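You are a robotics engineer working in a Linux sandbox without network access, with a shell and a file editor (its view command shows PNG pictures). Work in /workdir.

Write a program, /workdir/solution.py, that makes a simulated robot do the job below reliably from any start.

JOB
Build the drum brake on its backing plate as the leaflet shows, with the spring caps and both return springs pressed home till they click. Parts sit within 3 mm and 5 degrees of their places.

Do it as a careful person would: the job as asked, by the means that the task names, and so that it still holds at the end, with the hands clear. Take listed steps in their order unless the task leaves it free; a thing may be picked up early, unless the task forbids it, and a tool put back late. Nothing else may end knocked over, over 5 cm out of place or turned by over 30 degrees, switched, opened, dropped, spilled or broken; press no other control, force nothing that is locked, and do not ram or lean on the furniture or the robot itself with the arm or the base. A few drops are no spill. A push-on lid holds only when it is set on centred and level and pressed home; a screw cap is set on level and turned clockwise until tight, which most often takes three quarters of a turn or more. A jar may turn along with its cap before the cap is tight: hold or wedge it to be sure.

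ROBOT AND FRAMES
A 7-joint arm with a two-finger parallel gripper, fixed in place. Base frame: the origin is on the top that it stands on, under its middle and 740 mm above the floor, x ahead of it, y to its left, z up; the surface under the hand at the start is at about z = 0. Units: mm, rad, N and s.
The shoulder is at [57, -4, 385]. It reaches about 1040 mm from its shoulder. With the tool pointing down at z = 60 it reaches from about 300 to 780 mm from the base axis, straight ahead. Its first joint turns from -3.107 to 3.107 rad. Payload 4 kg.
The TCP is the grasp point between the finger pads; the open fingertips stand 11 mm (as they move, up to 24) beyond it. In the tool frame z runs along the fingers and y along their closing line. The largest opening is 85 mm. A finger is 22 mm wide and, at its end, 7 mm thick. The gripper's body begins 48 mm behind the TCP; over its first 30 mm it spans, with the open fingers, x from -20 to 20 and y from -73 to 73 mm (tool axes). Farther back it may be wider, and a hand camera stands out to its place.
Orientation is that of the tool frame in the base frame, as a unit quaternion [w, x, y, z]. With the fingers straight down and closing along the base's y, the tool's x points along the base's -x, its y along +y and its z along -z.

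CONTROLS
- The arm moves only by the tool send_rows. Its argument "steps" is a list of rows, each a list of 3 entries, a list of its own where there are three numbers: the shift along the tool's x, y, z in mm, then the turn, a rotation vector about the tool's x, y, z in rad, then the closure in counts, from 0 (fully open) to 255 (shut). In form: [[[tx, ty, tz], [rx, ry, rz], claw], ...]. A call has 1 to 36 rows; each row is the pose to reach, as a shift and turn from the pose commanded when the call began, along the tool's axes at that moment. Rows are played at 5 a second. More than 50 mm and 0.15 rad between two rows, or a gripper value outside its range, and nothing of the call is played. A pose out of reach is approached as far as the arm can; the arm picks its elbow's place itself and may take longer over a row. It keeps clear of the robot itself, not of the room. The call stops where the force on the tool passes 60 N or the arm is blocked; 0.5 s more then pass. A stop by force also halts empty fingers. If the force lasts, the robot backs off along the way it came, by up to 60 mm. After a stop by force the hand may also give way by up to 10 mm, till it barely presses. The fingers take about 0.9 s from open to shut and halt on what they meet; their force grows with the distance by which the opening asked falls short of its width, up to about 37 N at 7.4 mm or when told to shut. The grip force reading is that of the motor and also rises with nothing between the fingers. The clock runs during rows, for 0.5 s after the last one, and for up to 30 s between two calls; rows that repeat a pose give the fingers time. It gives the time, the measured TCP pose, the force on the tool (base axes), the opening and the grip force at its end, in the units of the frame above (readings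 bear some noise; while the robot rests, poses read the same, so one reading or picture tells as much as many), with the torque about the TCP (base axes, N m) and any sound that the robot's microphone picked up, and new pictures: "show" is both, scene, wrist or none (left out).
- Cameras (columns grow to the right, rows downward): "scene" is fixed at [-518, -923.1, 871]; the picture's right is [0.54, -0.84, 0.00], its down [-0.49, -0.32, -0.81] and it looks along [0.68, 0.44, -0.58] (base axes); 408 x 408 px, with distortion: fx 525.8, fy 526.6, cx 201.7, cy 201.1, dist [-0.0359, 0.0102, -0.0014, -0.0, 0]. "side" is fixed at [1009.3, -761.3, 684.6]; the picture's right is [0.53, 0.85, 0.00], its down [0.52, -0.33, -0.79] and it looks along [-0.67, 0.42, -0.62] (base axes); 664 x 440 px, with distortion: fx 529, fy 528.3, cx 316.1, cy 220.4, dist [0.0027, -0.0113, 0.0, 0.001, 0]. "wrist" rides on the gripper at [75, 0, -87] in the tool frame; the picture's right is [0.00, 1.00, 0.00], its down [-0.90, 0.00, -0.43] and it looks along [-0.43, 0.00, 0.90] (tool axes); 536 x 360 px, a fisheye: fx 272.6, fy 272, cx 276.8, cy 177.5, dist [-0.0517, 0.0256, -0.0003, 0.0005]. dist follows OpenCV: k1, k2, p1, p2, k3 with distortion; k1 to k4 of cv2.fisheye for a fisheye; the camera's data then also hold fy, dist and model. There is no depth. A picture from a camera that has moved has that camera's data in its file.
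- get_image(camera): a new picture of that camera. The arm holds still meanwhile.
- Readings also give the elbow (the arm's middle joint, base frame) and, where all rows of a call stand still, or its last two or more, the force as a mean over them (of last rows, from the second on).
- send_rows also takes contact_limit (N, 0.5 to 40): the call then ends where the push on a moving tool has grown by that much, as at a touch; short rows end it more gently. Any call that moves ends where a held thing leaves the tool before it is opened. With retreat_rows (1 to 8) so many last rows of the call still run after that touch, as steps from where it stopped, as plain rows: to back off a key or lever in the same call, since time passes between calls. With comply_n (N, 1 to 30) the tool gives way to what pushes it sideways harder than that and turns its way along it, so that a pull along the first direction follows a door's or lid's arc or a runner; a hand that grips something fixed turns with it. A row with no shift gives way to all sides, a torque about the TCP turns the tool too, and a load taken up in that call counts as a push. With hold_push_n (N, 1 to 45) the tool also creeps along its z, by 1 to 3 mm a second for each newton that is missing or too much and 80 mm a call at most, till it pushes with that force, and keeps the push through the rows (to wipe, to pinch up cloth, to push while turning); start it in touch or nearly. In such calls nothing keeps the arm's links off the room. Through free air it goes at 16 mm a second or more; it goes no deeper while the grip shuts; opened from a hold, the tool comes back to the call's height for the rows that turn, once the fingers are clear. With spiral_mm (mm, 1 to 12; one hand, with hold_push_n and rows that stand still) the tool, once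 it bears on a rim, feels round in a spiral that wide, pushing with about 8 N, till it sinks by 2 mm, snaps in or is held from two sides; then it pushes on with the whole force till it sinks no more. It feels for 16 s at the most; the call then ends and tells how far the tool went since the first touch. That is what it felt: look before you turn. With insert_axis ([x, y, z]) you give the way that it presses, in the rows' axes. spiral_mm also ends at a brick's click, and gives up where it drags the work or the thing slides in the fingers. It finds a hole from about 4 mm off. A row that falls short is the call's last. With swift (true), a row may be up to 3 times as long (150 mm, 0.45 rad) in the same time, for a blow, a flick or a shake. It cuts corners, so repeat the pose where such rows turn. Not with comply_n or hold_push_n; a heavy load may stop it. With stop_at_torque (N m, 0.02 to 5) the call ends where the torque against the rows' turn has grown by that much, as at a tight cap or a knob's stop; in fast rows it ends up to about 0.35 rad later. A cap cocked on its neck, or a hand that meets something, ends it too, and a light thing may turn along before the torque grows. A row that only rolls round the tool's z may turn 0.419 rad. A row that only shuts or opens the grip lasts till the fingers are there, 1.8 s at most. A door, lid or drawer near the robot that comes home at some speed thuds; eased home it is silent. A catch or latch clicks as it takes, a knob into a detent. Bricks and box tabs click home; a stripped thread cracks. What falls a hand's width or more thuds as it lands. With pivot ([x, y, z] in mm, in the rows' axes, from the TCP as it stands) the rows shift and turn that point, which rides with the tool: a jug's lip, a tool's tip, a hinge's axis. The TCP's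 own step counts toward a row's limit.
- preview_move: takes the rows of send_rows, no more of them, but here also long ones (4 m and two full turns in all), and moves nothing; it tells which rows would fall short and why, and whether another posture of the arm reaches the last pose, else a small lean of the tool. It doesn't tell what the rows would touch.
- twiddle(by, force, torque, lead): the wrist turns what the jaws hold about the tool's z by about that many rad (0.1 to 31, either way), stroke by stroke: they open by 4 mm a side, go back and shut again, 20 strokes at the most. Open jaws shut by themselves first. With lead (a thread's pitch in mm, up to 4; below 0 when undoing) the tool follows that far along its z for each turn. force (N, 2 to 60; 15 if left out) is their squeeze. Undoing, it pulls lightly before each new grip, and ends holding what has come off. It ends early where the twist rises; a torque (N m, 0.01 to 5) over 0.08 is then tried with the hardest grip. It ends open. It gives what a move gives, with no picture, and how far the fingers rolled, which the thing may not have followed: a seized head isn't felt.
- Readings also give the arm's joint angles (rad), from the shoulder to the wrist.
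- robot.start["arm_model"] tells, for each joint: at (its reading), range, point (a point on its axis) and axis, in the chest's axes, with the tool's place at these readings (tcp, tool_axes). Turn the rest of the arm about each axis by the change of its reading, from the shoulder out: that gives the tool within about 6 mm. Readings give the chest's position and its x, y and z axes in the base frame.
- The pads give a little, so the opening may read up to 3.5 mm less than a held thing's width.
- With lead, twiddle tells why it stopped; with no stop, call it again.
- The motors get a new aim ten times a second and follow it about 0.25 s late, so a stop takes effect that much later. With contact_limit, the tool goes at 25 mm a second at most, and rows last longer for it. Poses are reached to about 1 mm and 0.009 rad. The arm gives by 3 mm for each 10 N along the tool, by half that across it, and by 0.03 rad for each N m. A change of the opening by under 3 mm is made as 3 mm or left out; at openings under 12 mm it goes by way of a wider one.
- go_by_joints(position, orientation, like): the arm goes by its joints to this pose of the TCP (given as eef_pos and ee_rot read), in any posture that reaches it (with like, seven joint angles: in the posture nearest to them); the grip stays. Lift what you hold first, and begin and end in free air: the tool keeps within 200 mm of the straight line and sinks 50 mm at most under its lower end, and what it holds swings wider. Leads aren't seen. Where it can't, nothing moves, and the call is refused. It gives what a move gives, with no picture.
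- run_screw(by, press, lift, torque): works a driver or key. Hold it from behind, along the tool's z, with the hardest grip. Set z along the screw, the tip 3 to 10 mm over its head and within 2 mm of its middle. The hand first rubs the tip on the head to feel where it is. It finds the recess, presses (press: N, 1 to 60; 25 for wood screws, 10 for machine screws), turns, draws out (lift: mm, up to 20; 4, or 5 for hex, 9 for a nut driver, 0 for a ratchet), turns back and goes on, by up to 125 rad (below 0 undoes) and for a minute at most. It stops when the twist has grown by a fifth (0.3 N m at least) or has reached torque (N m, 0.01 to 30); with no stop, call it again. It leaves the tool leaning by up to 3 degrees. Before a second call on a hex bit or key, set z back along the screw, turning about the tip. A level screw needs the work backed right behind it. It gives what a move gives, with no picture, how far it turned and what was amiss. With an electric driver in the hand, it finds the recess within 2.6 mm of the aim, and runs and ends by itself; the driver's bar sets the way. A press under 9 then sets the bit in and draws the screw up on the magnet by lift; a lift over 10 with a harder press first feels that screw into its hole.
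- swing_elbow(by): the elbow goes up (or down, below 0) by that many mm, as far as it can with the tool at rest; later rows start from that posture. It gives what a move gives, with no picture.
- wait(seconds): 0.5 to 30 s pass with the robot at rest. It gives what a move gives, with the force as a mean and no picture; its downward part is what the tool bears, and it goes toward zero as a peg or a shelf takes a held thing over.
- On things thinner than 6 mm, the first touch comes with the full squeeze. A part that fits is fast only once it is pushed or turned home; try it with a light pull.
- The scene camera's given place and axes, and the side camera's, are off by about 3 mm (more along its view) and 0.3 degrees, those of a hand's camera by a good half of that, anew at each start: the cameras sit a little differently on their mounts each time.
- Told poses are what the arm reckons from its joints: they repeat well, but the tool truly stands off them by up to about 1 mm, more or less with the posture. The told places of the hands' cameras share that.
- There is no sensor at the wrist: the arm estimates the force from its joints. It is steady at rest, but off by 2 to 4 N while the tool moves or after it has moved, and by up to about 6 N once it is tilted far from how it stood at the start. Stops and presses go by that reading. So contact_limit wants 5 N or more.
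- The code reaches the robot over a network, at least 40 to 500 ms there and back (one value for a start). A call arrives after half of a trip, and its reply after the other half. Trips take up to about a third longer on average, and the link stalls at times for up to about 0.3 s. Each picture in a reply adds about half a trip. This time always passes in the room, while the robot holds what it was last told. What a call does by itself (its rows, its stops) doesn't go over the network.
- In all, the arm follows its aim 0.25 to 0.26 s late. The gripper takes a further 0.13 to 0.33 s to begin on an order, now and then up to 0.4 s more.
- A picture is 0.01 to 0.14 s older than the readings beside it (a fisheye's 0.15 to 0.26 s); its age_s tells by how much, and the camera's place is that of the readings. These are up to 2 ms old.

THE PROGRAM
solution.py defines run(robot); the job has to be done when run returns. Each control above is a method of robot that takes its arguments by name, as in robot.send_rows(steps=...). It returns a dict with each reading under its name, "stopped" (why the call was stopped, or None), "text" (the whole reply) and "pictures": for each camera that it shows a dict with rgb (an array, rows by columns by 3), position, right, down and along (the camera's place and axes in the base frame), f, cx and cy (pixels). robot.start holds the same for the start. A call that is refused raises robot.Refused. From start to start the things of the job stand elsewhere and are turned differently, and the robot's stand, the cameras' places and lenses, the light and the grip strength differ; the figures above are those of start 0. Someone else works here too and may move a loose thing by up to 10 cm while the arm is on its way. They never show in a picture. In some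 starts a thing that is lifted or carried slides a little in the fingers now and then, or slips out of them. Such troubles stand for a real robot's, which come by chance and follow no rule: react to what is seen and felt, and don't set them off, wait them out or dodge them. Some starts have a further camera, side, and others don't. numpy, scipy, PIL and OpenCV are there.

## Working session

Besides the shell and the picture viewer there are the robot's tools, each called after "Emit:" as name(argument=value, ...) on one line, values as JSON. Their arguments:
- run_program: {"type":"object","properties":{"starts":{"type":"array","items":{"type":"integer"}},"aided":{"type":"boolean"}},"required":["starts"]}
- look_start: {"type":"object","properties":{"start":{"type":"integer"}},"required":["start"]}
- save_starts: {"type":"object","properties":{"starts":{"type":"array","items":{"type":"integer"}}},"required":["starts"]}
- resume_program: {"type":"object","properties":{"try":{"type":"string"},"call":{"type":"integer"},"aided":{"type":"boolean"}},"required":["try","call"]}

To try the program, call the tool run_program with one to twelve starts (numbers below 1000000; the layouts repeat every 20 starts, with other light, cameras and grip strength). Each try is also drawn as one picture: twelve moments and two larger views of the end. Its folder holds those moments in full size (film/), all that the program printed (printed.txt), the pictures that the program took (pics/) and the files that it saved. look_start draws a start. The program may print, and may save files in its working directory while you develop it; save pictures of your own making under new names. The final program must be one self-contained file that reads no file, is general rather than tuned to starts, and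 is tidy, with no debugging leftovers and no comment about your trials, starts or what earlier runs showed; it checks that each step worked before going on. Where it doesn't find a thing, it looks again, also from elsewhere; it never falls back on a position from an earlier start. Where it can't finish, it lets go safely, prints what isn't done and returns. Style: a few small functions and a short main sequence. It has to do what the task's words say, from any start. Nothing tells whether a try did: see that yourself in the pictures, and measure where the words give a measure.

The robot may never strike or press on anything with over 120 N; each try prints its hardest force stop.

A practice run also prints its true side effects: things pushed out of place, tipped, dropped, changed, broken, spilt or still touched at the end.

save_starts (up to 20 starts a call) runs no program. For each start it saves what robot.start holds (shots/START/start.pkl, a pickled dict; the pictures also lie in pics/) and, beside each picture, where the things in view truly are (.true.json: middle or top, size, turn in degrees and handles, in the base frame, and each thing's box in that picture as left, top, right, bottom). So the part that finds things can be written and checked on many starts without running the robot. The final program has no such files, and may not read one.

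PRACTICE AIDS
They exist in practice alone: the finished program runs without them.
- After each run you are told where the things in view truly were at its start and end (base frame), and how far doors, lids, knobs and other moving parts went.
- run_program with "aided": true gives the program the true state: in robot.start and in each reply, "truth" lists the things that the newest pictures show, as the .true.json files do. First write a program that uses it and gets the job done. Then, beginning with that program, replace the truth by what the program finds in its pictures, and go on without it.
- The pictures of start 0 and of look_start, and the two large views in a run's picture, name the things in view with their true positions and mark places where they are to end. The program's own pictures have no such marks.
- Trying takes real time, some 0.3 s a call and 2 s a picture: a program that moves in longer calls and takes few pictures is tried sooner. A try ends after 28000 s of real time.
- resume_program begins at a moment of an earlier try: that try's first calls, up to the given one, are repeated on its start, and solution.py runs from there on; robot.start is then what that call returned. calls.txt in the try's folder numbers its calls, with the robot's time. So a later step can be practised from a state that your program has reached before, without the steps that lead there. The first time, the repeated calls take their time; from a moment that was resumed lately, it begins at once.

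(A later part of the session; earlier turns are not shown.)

Emit:
run_program(starts=[212,213,214,215,216,217,218,219,220,221,222,223])

```text
start 212: the program ran to its end; ended at 682 s after 275 calls; force stops 0; side effects: none; picture: runs/027_start212/film.png
truly, at the start (base frame, mm): brake cam middle [675.0, -260.0, 30.0], turned 0.0 degrees; leading brakeshoe middle [179.0, -352.0, 27.0], turned 0.0 degrees; anchor pin middle [650.0, -320.0, 26.0], turned 0.0 degrees; steady spring middle [90.0, -260.0, 20.0], turned 0.0 degrees; trailing brakeshoe middle [560.0, -353.0, 27.0], turned 0.0 degrees; anchor pin middle [702.0, -320.0, 26.0], turned 0.0 degrees; steady spring middle [38.0, -260.0, 20.0], turned 0.0 degrees; spring cap middle [90.0, -317.0, 17.0], turned 0.0 degrees; return spring middle [65.0, -422.0, 25.0], turned 90.0 degrees; spring cap middle [38.0, -317.0, 17.0], turned 0.0 degrees; return spring middle [675.0, -422.0, 25.0], turned 90.0 degrees; backing plate middle [370.0, -345.0, 47.0], turned 0.0 degrees; brake board middle [370.0, -355.0, 12.0], turned 0.0 degrees
truly, at the end (base frame, mm): brake cam middle [370.0, -268.0, 53.0], turned -1.0 degrees; leading brakeshoe middle [318.0, -342.0, 51.0], turned 0.0 degrees; anchor pin middle [352.0, -421.0, 50.0], turned 1.0 degrees; steady spring middle [445.0, -345.0, 61.0], turned -1.0 degrees; trailing brakeshoe middle [423.0, -343.0, 51.0], turned 0.0 degrees; anchor pin middle [388.0, -421.0, 50.0], turned -32.0 degrees; steady spring middle [295.0, -346.0, 61.0], turned 0.0 degrees; spring cap middle [445.0, -346.0, 74.0], turned 15.0 degrees; return spring middle [370.0, -292.0, 54.0], turned 0.0 degrees; spring cap middle [295.0, -345.0, 74.0], turned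 0.0 degrees; return spring middle [370.0, -400.0, 54.0], turned 0.0 degrees; backing plate middle [370.0, -346.0, 47.0], turned 0.0 degrees; brake board middle [370.0, -355.0, 12.0], turned 0.0 degrees; brake leaflet middle [489.0, -79.0, 133.0], turned 1.0 degrees
anchor pin: it slipped out of the fingers; looking again

start 213: the program ran to its end; ended at 614 s after 256 calls; force stops 0; side effects: none; picture: runs/027_start213/film.png
truly, at the start (base frame, mm): brake cam middle [310.0, 625.0, 30.0], turned 90.0 degrees; leading brakeshoe middle [402.0, 129.0, 27.0], turned 90.0 degrees; anchor pin middle [370.0, 600.0, 26.0], turned 90.0 degrees; steady spring middle [310.0, 40.0, 20.0], turned 90.0 degrees; trailing brakeshoe middle [403.0, 511.0, 27.0], turned 90.0 degrees; anchor pin middle [370.0, 652.0, 26.0], turned 90.0 degrees; steady spring middle [310.0, -12.0, 20.0], turned 90.0 degrees; spring cap middle [367.0, 40.0, 17.0], turned 90.0 degrees; return spring middle [472.0, 15.0, 25.0], turned 180.0 degrees; spring cap middle [367.0, -12.0, 17.0], turned 90.0 degrees; return spring middle [472.0, 625.0, 25.0], turned 180.0 degrees; backing plate middle [395.0, 320.0, 47.0], turned 90.0 degrees; brake board middle [405.0, 320.0, 12.0], turned 90.0 degrees
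truly, at the end (base frame, mm): brake cam middle [318.0, 320.0, 53.0], turned 89.0 degrees; leading brakeshoe middle [393.0, 267.0, 51.0], turned 90.0 degrees; anchor pin middle [472.0, 302.0, 50.0], turned 90.0 degrees; steady spring middle [396.0, 395.0, 61.0], turned 89.0 degrees; trailing brakeshoe middle [393.0, 373.0, 51.0], turned 90.0 degrees; anchor pin middle [472.0, 338.0, 50.0], turned 90.0 degrees; steady spring middle [395.0, 245.0, 61.0], turned 91.0 degrees; spring cap middle [395.0, 395.0, 74.0], turned 90.0 degrees; return spring middle [341.0, 320.0, 54.0], turned 90.0 degrees; spring cap middle [395.0, 245.0, 74.0], turned 90.0 degrees; return spring middle [449.0, 320.0, 54.0], turned 90.0 degrees; backing plate middle [395.0, 320.0, 47.0], turned 90.0 degrees; brake board middle [405.0, 320.0, 12.0], turned 90.0 degrees; brake leaflet middle [103.0, 361.0, 133.0], turned 92.0 degrees

start 214: the program ran to its end; ended at 641 s after 256 calls; force stops 0; side effects: none; picture: runs/027_start214/film.png
truly, at the start (base frame, mm): brake cam middle [675.0, -260.0, 30.0], turned 0.0 degrees; leading brakeshoe middle [179.0, -352.0, 27.0], turned 0.0 degrees; anchor pin middle [650.0, -320.0, 26.0], turned 0.0 degrees; steady spring middle [90.0, -260.0, 20.0], turned 0.0 degrees; trailing brakeshoe middle [561.0, -352.0, 27.0], turned 0.0 degrees; anchor pin middle [702.0, -320.0, 26.0], turned 0.0 degrees; steady spring middle [38.0, -260.0, 20.0], turned 0.0 degrees; spring cap middle [90.0, -317.0, 17.0], turned 0.0 degrees; return spring middle [65.0, -422.0, 25.0], turned 90.0 degrees; spring cap middle [38.0, -317.0, 17.0], turned 0.0 degrees; return spring middle [675.0, -422.0, 25.0], turned 90.0 degrees; brake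 leaflet middle [463.0, -79.0, 133.0], turned 6.0 degrees
truly, at the end (base frame, mm): brake cam middle [370.0, -268.0, 53.0], turned 0.0 degrees; leading brakeshoe middle [317.0, -343.0, 51.0], turned 0.0 degrees; anchor pin middle [352.0, -421.0, 50.0], turned 0.0 degrees; steady spring middle [445.0, -345.0, 61.0], turned -1.0 degrees; trailing brakeshoe middle [423.0, -343.0, 51.0], turned 0.0 degrees; anchor pin middle [388.0, -421.0, 50.0], turned 1.0 degrees; steady spring middle [296.0, -345.0, 61.0], turned -2.0 degrees; spring cap middle [445.0, -345.0, 74.0], turned -1.0 degrees; return spring middle [370.0, -291.0, 54.0], turned 0.0 degrees; spring cap middle [295.0, -345.0, 74.0], turned 0.0 degrees; return spring middle [370.0, -399.0, 54.0], turned 0.0 degrees; backing plate middle [370.0, -345.0, 47.0], turned 0.0 degrees; brake board middle [370.0, -355.0, 12.0], turned 0.0 degrees; brake leaflet middle [463.0, -79.0, 133.0], turned 6.0 degrees

start 215: the program ran to its end; ended at 657 s after 258 calls; force stops 0; side effects: none; picture: runs/027_start215/film.png
truly, at the start (base frame, mm): brake cam middle [675.0, -260.0, 30.0], turned 0.0 degrees; leading brakeshoe middle [179.0, -352.0, 27.0], turned 0.0 degrees; anchor pin middle [650.0, -320.0, 26.0], turned 0.0 degrees; steady spring middle [90.0, -260.0, 20.0], turned 0.0 degrees; trailing brakeshoe middle [560.0, -353.0, 27.0], turned 0.0 degrees; anchor pin middle [702.0, -320.0, 26.0], turned 0.0 degrees; steady spring middle [38.0, -260.0, 20.0], turned 0.0 degrees; spring cap middle [90.0, -317.0, 17.0], turned 0.0 degrees; return spring middle [65.0, -422.0, 25.0], turned 90.0 degrees; spring cap middle [38.0, -317.0, 17.0], turned 0.0 degrees; return spring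 middle [675.0, -422.0, 25.0], turned 90.0 degrees; backing plate middle [370.0, -345.0, 47.0], turned 0.0 degrees; brake board middle [370.0, -355.0, 12.0], turned 0.0 degrees; brake leaflet middle [484.0, -92.0, 133.0], turned -2.0 degrees
truly, at the end (base frame, mm): brake cam middle [370.0, -268.0, 53.0], turned 0.0 degrees; leading brakeshoe middle [317.0, -343.0, 51.0], turned 0.0 degrees; anchor pin middle [352.0, -421.0, 50.0], turned -1.0 degrees; steady spring middle [446.0, -345.0, 61.0], turned 0.0 degrees; trailing brakeshoe middle [423.0, -343.0, 51.0], turned 0.0 degrees; anchor pin middle [388.0, -421.0, 50.0], turned 2.0 degrees; steady spring middle [295.0, -345.0, 61.0], turned 2.0 degrees; spring cap middle [445.0, -345.0, 74.0], turned 0.0 degrees; return spring middle [370.0, -291.0, 54.0], turned 0.0 degrees; spring cap middle [295.0, -345.0, 74.0], turned -1.0 degrees; return spring middle [370.0, -399.0, 54.0], turned 0.0 degrees; backing plate middle [370.0, -345.0, 47.0], turned 0.0 degrees; brake board middle [370.0, -355.0, 12.0], turned 0.0 degrees; brake leaflet middle [484.0, -92.0, 133.0], turned -2.0 degrees

start 216: the program ran to its end; ended at 638 s after 257 calls; force stops 0; side effects: none; picture: runs/027_start216/film.png
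truly, at the start (base frame, mm): brake cam middle [310.0, 625.0, 30.0], turned 90.0 degrees; leading brakeshoe middle [402.0, 129.0, 27.0], turned 90.0 degrees; anchor pin middle [370.0, 600.0, 26.0], turned 90.0 degrees; steady spring middle [310.0, 40.0, 20.0], turned 90.0 degrees; trailing brakeshoe middle [402.0, 511.0, 27.0], turned 90.0 degrees; anchor pin middle [370.0, 652.0, 26.0], turned 90.0 degrees; steady spring middle [310.0, -12.0, 20.0], turned 90.0 degrees; spring cap middle [367.0, 40.0, 17.0], turned 90.0 degrees; return spring middle [472.0, 15.0, 25.0], turned 180.0 degrees; spring cap middle [367.0, -12.0, 17.0], turned 90.0 degrees; return spring middle [472.0, 625.0, 25.0], turned 180.0 degrees; backing plate middle [395.0, 320.0, 47.0], turned 90.0 degrees; brake board middle [405.0, 320.0, 12.0], turned 90.0 degrees; brake leaflet middle [136.0, 357.0, 133.0], turned 90.0 degrees
truly, at the end (base frame, mm): brake cam middle [317.0, 320.0, 53.0], turned 89.0 degrees; leading brakeshoe middle [392.0, 268.0, 51.0], turned 90.0 degrees; anchor pin middle [471.0, 303.0, 50.0], turned 90.0 degrees; steady spring middle [395.0, 395.0, 61.0], turned 109.0 degrees; trailing brakeshoe middle [393.0, 373.0, 51.0], turned 90.0 degrees; anchor pin middle [471.0, 338.0, 50.0], turned 90.0 degrees; steady spring middle [394.0, 245.0, 61.0], turned 107.0 degrees; spring cap middle [395.0, 395.0, 74.0], turned 89.0 degrees; return spring middle [341.0, 320.0, 54.0], turned 90.0 degrees; spring cap middle [395.0, 245.0, 74.0], turned 91.0 degrees; return spring middle [449.0, 320.0, 54.0], turned 90.0 degrees; backing plate middle [395.0, 320.0, 47.0], turned 90.0 degrees; brake board middle [405.0, 320.0, 12.0], turned 90.0 degrees; brake leaflet middle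 [136.0, 357.0, 133.0], turned 90.0 degrees

start 217: the program ran to its end; ended at 599 s after 258 calls; force stops 0; side effects: none; picture: runs/027_start217/film.png
truly, at the start (base frame, mm): brake cam middle [675.0, -260.0, 30.0], turned 0.0 degrees; leading brakeshoe middle [179.0, -352.0, 27.0], turned 0.0 degrees; anchor pin middle [650.0, -320.0, 26.0], turned 0.0 degrees; steady spring middle [90.0, -260.0, 20.0], turned 0.0 degrees; trailing brakeshoe middle [560.0, -353.0, 27.0], turned 0.0 degrees; anchor pin middle [702.0, -320.0, 26.0], turned 0.0 degrees; steady spring middle [38.0, -260.0, 20.0], turned 0.0 degrees; spring cap middle [90.0, -317.0, 17.0], turned 0.0 degrees; return spring middle [65.0, -422.0, 25.0], turned 90.0 degrees; spring cap middle [38.0, -317.0, 17.0], turned 0.0 degrees; return spring middle [675.0, -422.0, 25.0], turned 90.0 degrees; backing plate middle [370.0, -345.0, 47.0], turned 0.0 degrees; brake board middle [370.0, -355.0, 12.0], turned 0.0 degrees
truly, at the end (base frame, mm): brake cam middle [370.0, -268.0, 53.0], turned -1.0 degrees; leading brakeshoe middle [318.0, -343.0, 51.0], turned 0.0 degrees; anchor pin middle [352.0, -422.0, 50.0], turned -1.0 degrees; steady spring middle [445.0, -346.0, 61.0], turned 2.0 degrees; trailing brakeshoe middle [423.0, -344.0, 51.0], turned 0.0 degrees; anchor pin middle [388.0, -422.0, 50.0], turned -1.0 degrees; steady spring middle [294.0, -346.0, 61.0], turned 1.0 degrees; spring cap middle [445.0, -346.0, 74.0], turned 0.0 degrees; return spring middle [370.0, -292.0, 54.0], turned 0.0 degrees; spring cap middle [295.0, -345.0, 74.0], turned 0.0 degrees; return spring middle [370.0, -400.0, 54.0], turned 0.0 degrees; backing plate middle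 [370.0, -346.0, 47.0], turned 0.0 degrees; brake board middle [370.0, -355.0, 12.0], turned 0.0 degrees; brake leaflet middle [461.0, -53.0, 133.0], turned -12.0 degrees

start 218: the program ran to its end; ended at 677 s after 256 calls; force stops 0; side effects: none; picture: runs/027_start218/film.png
truly, at the start (base frame, mm): brake cam middle [310.0, 625.0, 30.0], turned 90.0 degrees; leading brakeshoe middle [402.0, 129.0, 27.0], turned 90.0 degrees; anchor pin middle [370.0, 600.0, 26.0], turned 90.0 degrees; steady spring middle [310.0, 40.0, 20.0], turned 90.0 degrees; trailing brakeshoe middle [403.0, 511.0, 27.0], turned 90.0 degrees; anchor pin middle [370.0, 652.0, 26.0], turned 90.0 degrees; steady spring middle [310.0, -12.0, 20.0], turned 90.0 degrees; spring cap middle [367.0, 40.0, 17.0], turned 90.0 degrees; return spring middle [472.0, 15.0, 25.0], turned 180.0 degrees; spring cap middle [367.0, -12.0, 17.0], turned 90.0 degrees; return spring middle [472.0, 625.0, 25.0], turned 180.0 degrees; backing plate middle [395.0, 320.0, 47.0], turned 90.0 degrees; brake board middle [405.0, 320.0, 12.0], turned 90.0 degrees
truly, at the end (base frame, mm): brake cam middle [318.0, 320.0, 53.0], turned 89.0 degrees; leading brakeshoe middle [393.0, 268.0, 51.0], turned 90.0 degrees; anchor pin middle [472.0, 302.0, 50.0], turned 90.0 degrees; steady spring middle [396.0, 396.0, 61.0], turned 92.0 degrees; trailing brakeshoe middle [393.0, 373.0, 51.0], turned 90.0 degrees; anchor pin middle [472.0, 338.0, 50.0], turned 89.0 degrees; steady spring middle [396.0, 245.0, 61.0], turned 90.0 degrees; spring cap middle [395.0, 395.0, 74.0], turned 90.0 degrees; return spring middle [341.0, 320.0, 54.0], turned 90.0 degrees; spring cap middle [395.0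, 245.0, 74.0], turned 91.0 degrees; return spring middle [449.0, 320.0, 54.0], turned 90.0 degrees; backing plate middle [395.0, 320.0, 47.0], turned 90.0 degrees; brake board middle [405.0, 320.0, 12.0], turned 90.0 degrees; brake leaflet middle [112.0, 380.0, 133.0], turned 92.0 degrees

start 219: the program ran to its end; ended at 681 s after 253 calls; force stops 0; side effects: none; picture: runs/027_start219/film.png
truly, at the start (base frame, mm): brake cam middle [675.0, -260.0, 30.0], turned 0.0 degrees; leading brakeshoe middle [179.0, -352.0, 27.0], turned 0.0 degrees; anchor pin middle [650.0, -320.0, 26.0], turned 0.0 degrees; steady spring middle [90.0, -260.0, 20.0], turned 0.0 degrees; trailing brakeshoe middle [560.0, -353.0, 27.0], turned 0.0 degrees; anchor pin middle [702.0, -320.0, 26.0], turned 0.0 degrees; steady spring middle [38.0, -260.0, 20.0], turned 0.0 degrees; spring cap middle [90.0, -317.0, 17.0], turned 0.0 degrees; return spring middle [65.0, -422.0, 25.0], turned 90.0 degrees; spring cap middle [38.0, -317.0, 17.0], turned 0.0 degrees; return spring middle [675.0, -422.0, 25.0], turned 90.0 degrees; backing plate middle [370.0, -345.0, 47.0], turned 0.0 degrees; brake board middle [370.0, -355.0, 12.0], turned 0.0 degrees; brake leaflet middle [448.0, -55.0, 133.0], turned 7.0 degrees
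truly, at the end (base frame, mm): brake cam middle [370.0, -268.0, 53.0], turned 0.0 degrees; leading brakeshoe middle [318.0, -343.0, 51.0], turned 0.0 degrees; anchor pin middle [352.0, -422.0, 50.0], turned -1.0 degrees; steady spring middle [445.0, -346.0, 61.0], turned 0.0 degrees; trailing brakeshoe middle [422.0, -343.0, 51.0], turned 0.0 degrees; anchor pin middle [388.0, -422.0, 50.0], turned 0.0 degrees; steady spring middle [295.0, -345.0, 61.0], turned 2.0 degrees; spring cap middle [445.0, -345.0, 74.0], turned -2.0 degrees; return spring middle [370.0, -291.0, 54.0], turned 0.0 degrees; spring cap middle [295.0, -345.0, 74.0], turned 0.0 degrees; return spring middle [370.0, -399.0, 54.0], turned 0.0 degrees; backing plate middle [370.0, -345.0, 47.0], turned 0.0 degrees; brake board middle [370.0, -355.0, 12.0], turned 0.0 degrees; brake leaflet middle [448.0, -55.0, 133.0], turned 7.0 degrees

start 220: the program ran to its end; ended at 704 s after 277 calls; force stops 0; side effects: none; picture: runs/027_start220/film.png
truly, at the start (base frame, mm): brake cam middle [675.0, -260.0, 30.0], turned 0.0 degrees; leading brakeshoe middle [179.0, -352.0, 27.0], turned 0.0 degrees; anchor pin middle [650.0, -320.0, 26.0], turned 0.0 degrees; steady spring middle [90.0, -260.0, 20.0], turned 0.0 degrees; trailing brakeshoe middle [560.0, -353.0, 27.0], turned 0.0 degrees; anchor pin middle [702.0, -320.0, 26.0], turned 0.0 degrees; steady spring middle [38.0, -260.0, 20.0], turned 0.0 degrees; spring cap middle [90.0, -317.0, 17.0], turned 0.0 degrees; return spring middle [65.0, -422.0, 25.0], turned 90.0 degrees; spring cap middle [38.0, -317.0, 17.0], turned 0.0 degrees; return spring middle [675.0, -422.0, 25.0], turned 90.0 degrees; backing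 plate middle [370.0, -345.0, 47.0], turned 0.0 degrees; brake board middle [370.0, -355.0, 12.0], turned 0.0 degrees; brake leaflet middle [473.0, -56.0, 133.0], turned 0.0 degrees
truly, at the end (base frame, mm): brake cam middle [370.0, -268.0, 53.0], turned 0.0 degrees; leading brakeshoe middle [318.0, -343.0, 51.0], turned 0.0 degrees; anchor pin middle [352.0, -421.0, 50.0], turned 0.0 degrees; steady spring middle [445.0, -345.0, 61.0], turned -19.0 degrees; trailing brakeshoe middle [423.0, -343.0, 51.0], turned 0.0 degrees; anchor pin middle [388.0, -421.0, 50.0], turned 0.0 degrees; steady spring middle [295.0, -346.0, 61.0], turned -1.0 degrees; spring cap middle [445.0, -345.0, 74.0], turned -1.0 degrees; return spring middle [370.0, -291.0, 54.0], turned 0.0 degrees; spring cap middle [295.0, -345.0, 74.0], turned -1.0 degrees; return spring middle [370.0, -399.0, 54.0], turned 0.0 degrees; backing plate middle [370.0, -345.0, 47.0], turned 0.0 degrees; brake board middle [370.0, -355.0, 12.0], turned 0.0 degrees; brake leaflet middle [473.0, -56.0, 133.0], turned 0.0 degrees
leading shoe: it slipped out of the fingers; looking again

start 221: the program ran to its end; ended at 699 s after 271 calls; force stops 0; side effects: none; picture: runs/027_start221/film.png
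truly, at the start (base frame, mm): brake cam middle [310.0, 625.0, 30.0], turned 90.0 degrees; leading brakeshoe middle [402.0, 129.0, 27.0], turned 90.0 degrees; anchor pin middle [370.0, 600.0, 26.0], turned 90.0 degrees; steady spring middle [310.0, 40.0, 20.0], turned 90.0 degrees; trailing brakeshoe middle [402.0, 511.0, 27.0], turned 90.0 degrees; anchor pin middle [370.0, 652.0, 26.0], turned 90.0 degrees; steady spring middle [310.0, -12.0, 20.0], turned 90.0 degrees; spring cap middle [367.0, 40.0, 17.0], turned 90.0 degrees; return spring middle [472.0, 15.0, 25.0], turned 180.0 degrees; spring cap middle [367.0, -12.0, 17.0], turned 90.0 degrees; return spring middle [472.0, 625.0, 25.0], turned 180.0 degrees; backing plate middle [395.0, 320.0, 47.0], turned 90.0 degrees; brake board middle [405.0, 320.0, 12.0], turned 90.0 degrees; brake leaflet middle [136.0, 371.0, 133.0], turned 91.0 degrees
truly, at the end (base frame, mm): brake cam middle [317.0, 321.0, 53.0], turned 89.0 degrees; leading brakeshoe middle [393.0, 268.0, 51.0], turned 90.0 degrees; anchor pin middle [471.0, 302.0, 50.0], turned 90.0 degrees; steady spring middle [395.0, 395.0, 61.0], turned 104.0 degrees; trailing brakeshoe middle [392.0, 373.0, 51.0], turned 90.0 degrees; anchor pin middle [471.0, 338.0, 50.0], turned 90.0 degrees; steady spring middle [395.0, 245.0, 61.0], turned 91.0 degrees; spring cap middle [395.0, 395.0, 74.0], turned 90.0 degrees; return spring middle [341.0, 320.0, 54.0], turned 90.0 degrees; spring cap middle [395.0, 245.0, 74.0], turned 90.0 degrees; return spring middle [449.0, 320.0, 54.0], turned 90.0 degrees; backing plate middle [395.0, 320.0, 47.0], turned 90.0 degrees; brake board middle [405.0, 320.0, 12.0], turned 90.0 degrees; brake leaflet middle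 [136.0, 371.0, 133.0], turned 91.0 degrees
steady spring: it slipped out of the fingers; looking again

start 222: the program ran to its end; ended at 604 s after 256 calls; force stops 0; side effects: none; picture: runs/027_start222/film.png
truly, at the start (base frame, mm): brake cam middle [310.0, 625.0, 30.0], turned 90.0 degrees; leading brakeshoe middle [402.0, 129.0, 27.0], turned 90.0 degrees; anchor pin middle [370.0, 600.0, 26.0], turned 90.0 degrees; steady spring middle [310.0, 40.0, 20.0], turned 90.0 degrees; trailing brakeshoe middle [402.0, 511.0, 27.0], turned 90.0 degrees; anchor pin middle [370.0, 652.0, 26.0], turned 90.0 degrees; steady spring middle [310.0, -12.0, 20.0], turned 90.0 degrees; spring cap middle [367.0, 40.0, 17.0], turned 90.0 degrees; return spring middle [472.0, 15.0, 25.0], turned 180.0 degrees; spring cap middle [367.0, -12.0, 17.0], turned 90.0 degrees; return spring middle [472.0, 625.0, 25.0], turned 180.0 degrees; brake leaflet middle [133.0, 370.0, 133.0], turned 86.0 degrees; backing plate middle [395.0, 320.0, 47.0], turned 90.0 degrees; brake board middle [405.0, 320.0, 12.0], turned 90.0 degrees
truly, at the end (base frame, mm): brake cam middle [318.0, 320.0, 53.0], turned 90.0 degrees; leading brakeshoe middle [392.0, 268.0, 51.0], turned 90.0 degrees; anchor pin middle [471.0, 302.0, 50.0], turned 90.0 degrees; steady spring middle [395.0, 395.0, 61.0], turned 93.0 degrees; trailing brakeshoe middle [392.0, 373.0, 51.0], turned 89.0 degrees; anchor pin middle [471.0, 338.0, 50.0], turned 89.0 degrees; steady spring middle [395.0, 245.0, 61.0], turned 91.0 degrees; spring cap middle [395.0, 395.0, 74.0], turned 90.0 degrees; return spring middle [341.0, 320.0, 54.0], turned 90.0 degrees; spring cap middle [395.0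, 245.0, 74.0], turned 90.0 degrees; return spring middle [449.0, 320.0, 54.0], turned 90.0 degrees; backing plate middle [395.0, 320.0, 47.0], turned 90.0 degrees; brake board middle [405.0, 320.0, 12.0], turned 90.0 degrees; brake leaflet middle [133.0, 370.0, 133.0], turned 86.0 degrees

start 223: the program ran to its end; ended at 655 s after 257 calls; force stops 0; side effects: none; picture: runs/027_start223/film.png
truly, at the start (base frame, mm): brake cam middle [310.0, 625.0, 30.0], turned 90.0 degrees; leading brakeshoe middle [402.0, 129.0, 27.0], turned 90.0 degrees; anchor pin middle [370.0, 600.0, 26.0], turned 90.0 degrees; steady spring middle [310.0, 40.0, 20.0], turned 90.0 degrees; trailing brakeshoe middle [402.0, 511.0, 27.0], turned 90.0 degrees; anchor pin middle [370.0, 652.0, 26.0], turned 90.0 degrees; steady spring middle [310.0, -12.0, 20.0], turned 90.0 degrees; spring cap middle [367.0, 40.0, 17.0], turned 90.0 degrees; return spring middle [472.0, 15.0, 25.0], turned 180.0 degrees; spring cap middle [367.0, -12.0, 17.0], turned 90.0 degrees; return spring middle [472.0, 625.0, 25.0], turned 180.0 degrees; brake leaflet middle [122.0, 356.0, 133.0], turned 87.0 degrees; backing plate middle [395.0, 320.0, 47.0], turned 90.0 degrees; brake board middle [405.0, 320.0, 12.0], turned 90.0 degrees
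truly, at the end (base frame, mm): brake cam middle [317.0, 321.0, 53.0], turned 89.0 degrees; leading brakeshoe middle [392.0, 268.0, 51.0], turned 89.0 degrees; anchor pin middle [471.0, 302.0, 50.0], turned 89.0 degrees; steady spring middle [395.0, 395.0, 61.0], turned 88.0 degrees; trailing brakeshoe middle [393.0, 373.0, 51.0], turned 90.0 degrees; anchor pin middle [471.0, 338.0, 50.0], turned 89.0 degrees; steady spring middle [395.0, 246.0, 61.0], turned 89.0 degrees; spring cap middle [395.0, 395.0, 74.0], turned 88.0 degrees; return spring middle [341.0, 320.0, 54.0], turned 90.0 degrees; spring cap middle [395.0, 245.0, 74.0], turned 89.0 degrees; return spring middle [449.0, 320.0, 54.0], turned 90.0 degrees; backing plate middle [395.0, 320.0, 47.0], turned 90.0 degrees; brake board middle [405.0, 320.0, 12.0], turned 90.0 degrees; brake leaflet middle [122.0, 356.0, 133.0], turned 87.0 degrees
```

```bash
cd /workdir && md5sum solution.py dev/final_v2.py && python -m py_compile solution.py && wc -l solution.py && ls runs | tail -15 && grep -n -i -E "open\(|pickle|truth|imwrite|np\.load|trial|start [0-9]" solution.py | head
```

```text
2aa6df9f3b242d38d438a0a16669d719  solution.py
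2aa6df9f3b242d38d438a0a16669d719  dev/final_v2.py
998 solution.py
024_start107
025_start107
026_start101
027_start212
027_start213
027_start214
027_start215
027_start216
027_start217
027_start218
027_start219
027_start220
027_start221
027_start222
027_start223
```

```bash
cd /workdir && for d in runs/027_start*; do echo "== $d"; ls $d | tr '\n' ' '; echo; cat $d/printed.txt | head -20; done
```

```text
== runs/027_start212
calls.txt film film.png pics printed.txt solution.py 
anchor pin: it slipped out of the fingers; looking again
== runs/027_start213
calls.txt film film.png pics printed.txt solution.py 
== runs/027_start214
calls.txt film film.png pics printed.txt solution.py 
== runs/027_start215
calls.txt film film.png pics printed.txt solution.py 
== runs/027_start216
calls.txt film film.png pics printed.txt solution.py 
== runs/027_start217
calls.txt film film.png pics printed.txt solution.py 
== runs/027_start218
calls.txt film film.png pics printed.txt solution.py 
== runs/027_start219
calls.txt film film.png pics printed.txt solution.py 
== runs/027_start220
calls.txt film film.png pics printed.txt solution.py 
leading shoe: it slipped out of the fingers; looking again
== runs/027_start221
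calls.txt film film.png pics printed.txt solution.py 
steady spring: it slipped out of the fingers; looking again
== runs/027_start222
calls.txt film film.png pics printed.txt solution.py 
== runs/027_start223
calls.txt film film.png pics printed.txt solution.py 
```

View /workdir/runs/027_start212/film.png

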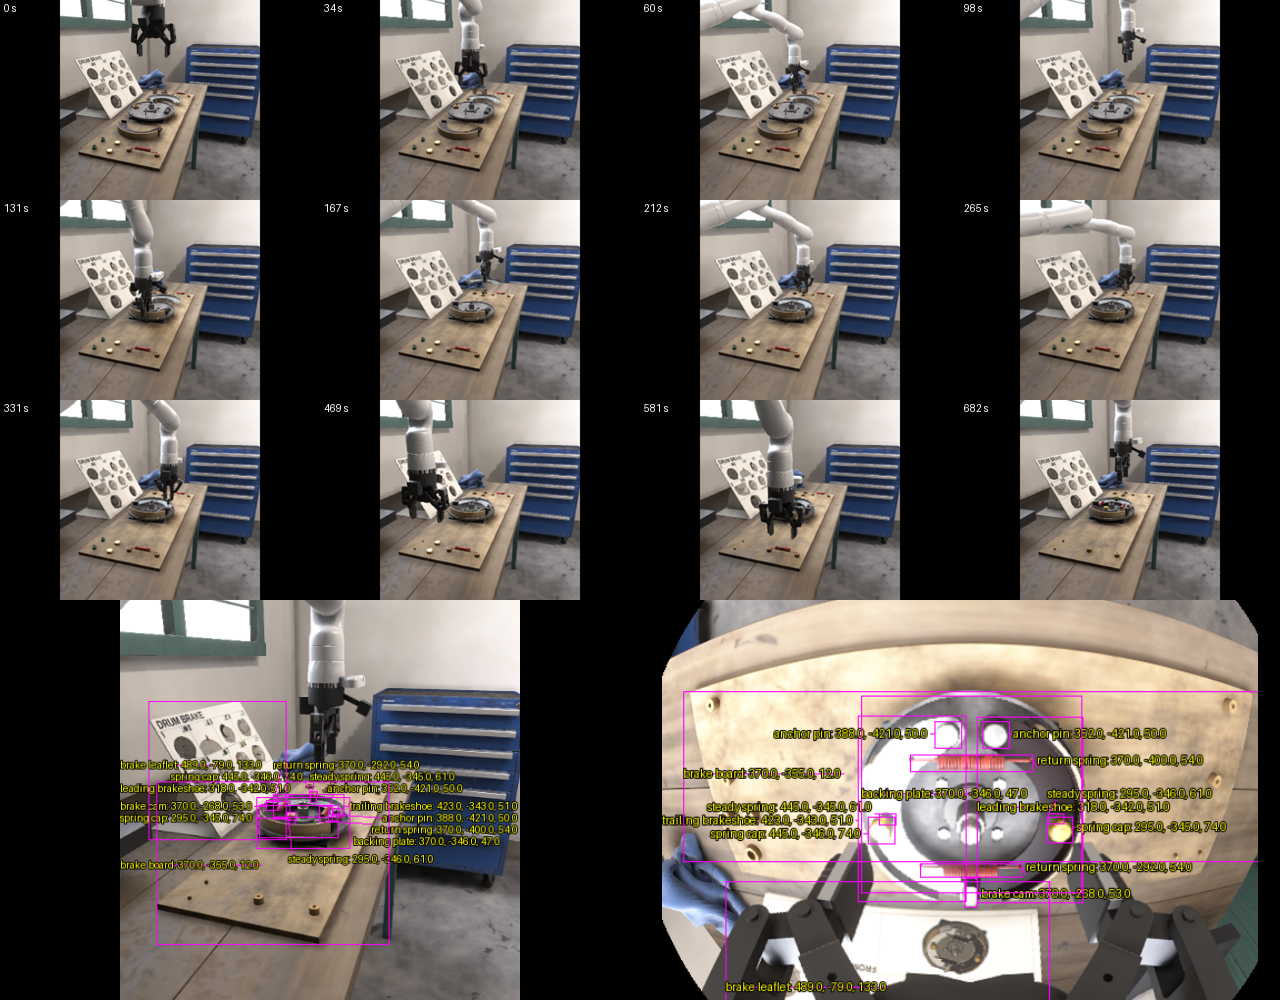

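```bash
cd /workdir && for d in runs/027_start*; do md5sum $d/solution.py; done | awk '{print $1}' | sort | uniq -c
```

```text
     12 2aa6df9f3b242d38d438a0a16669d719
```

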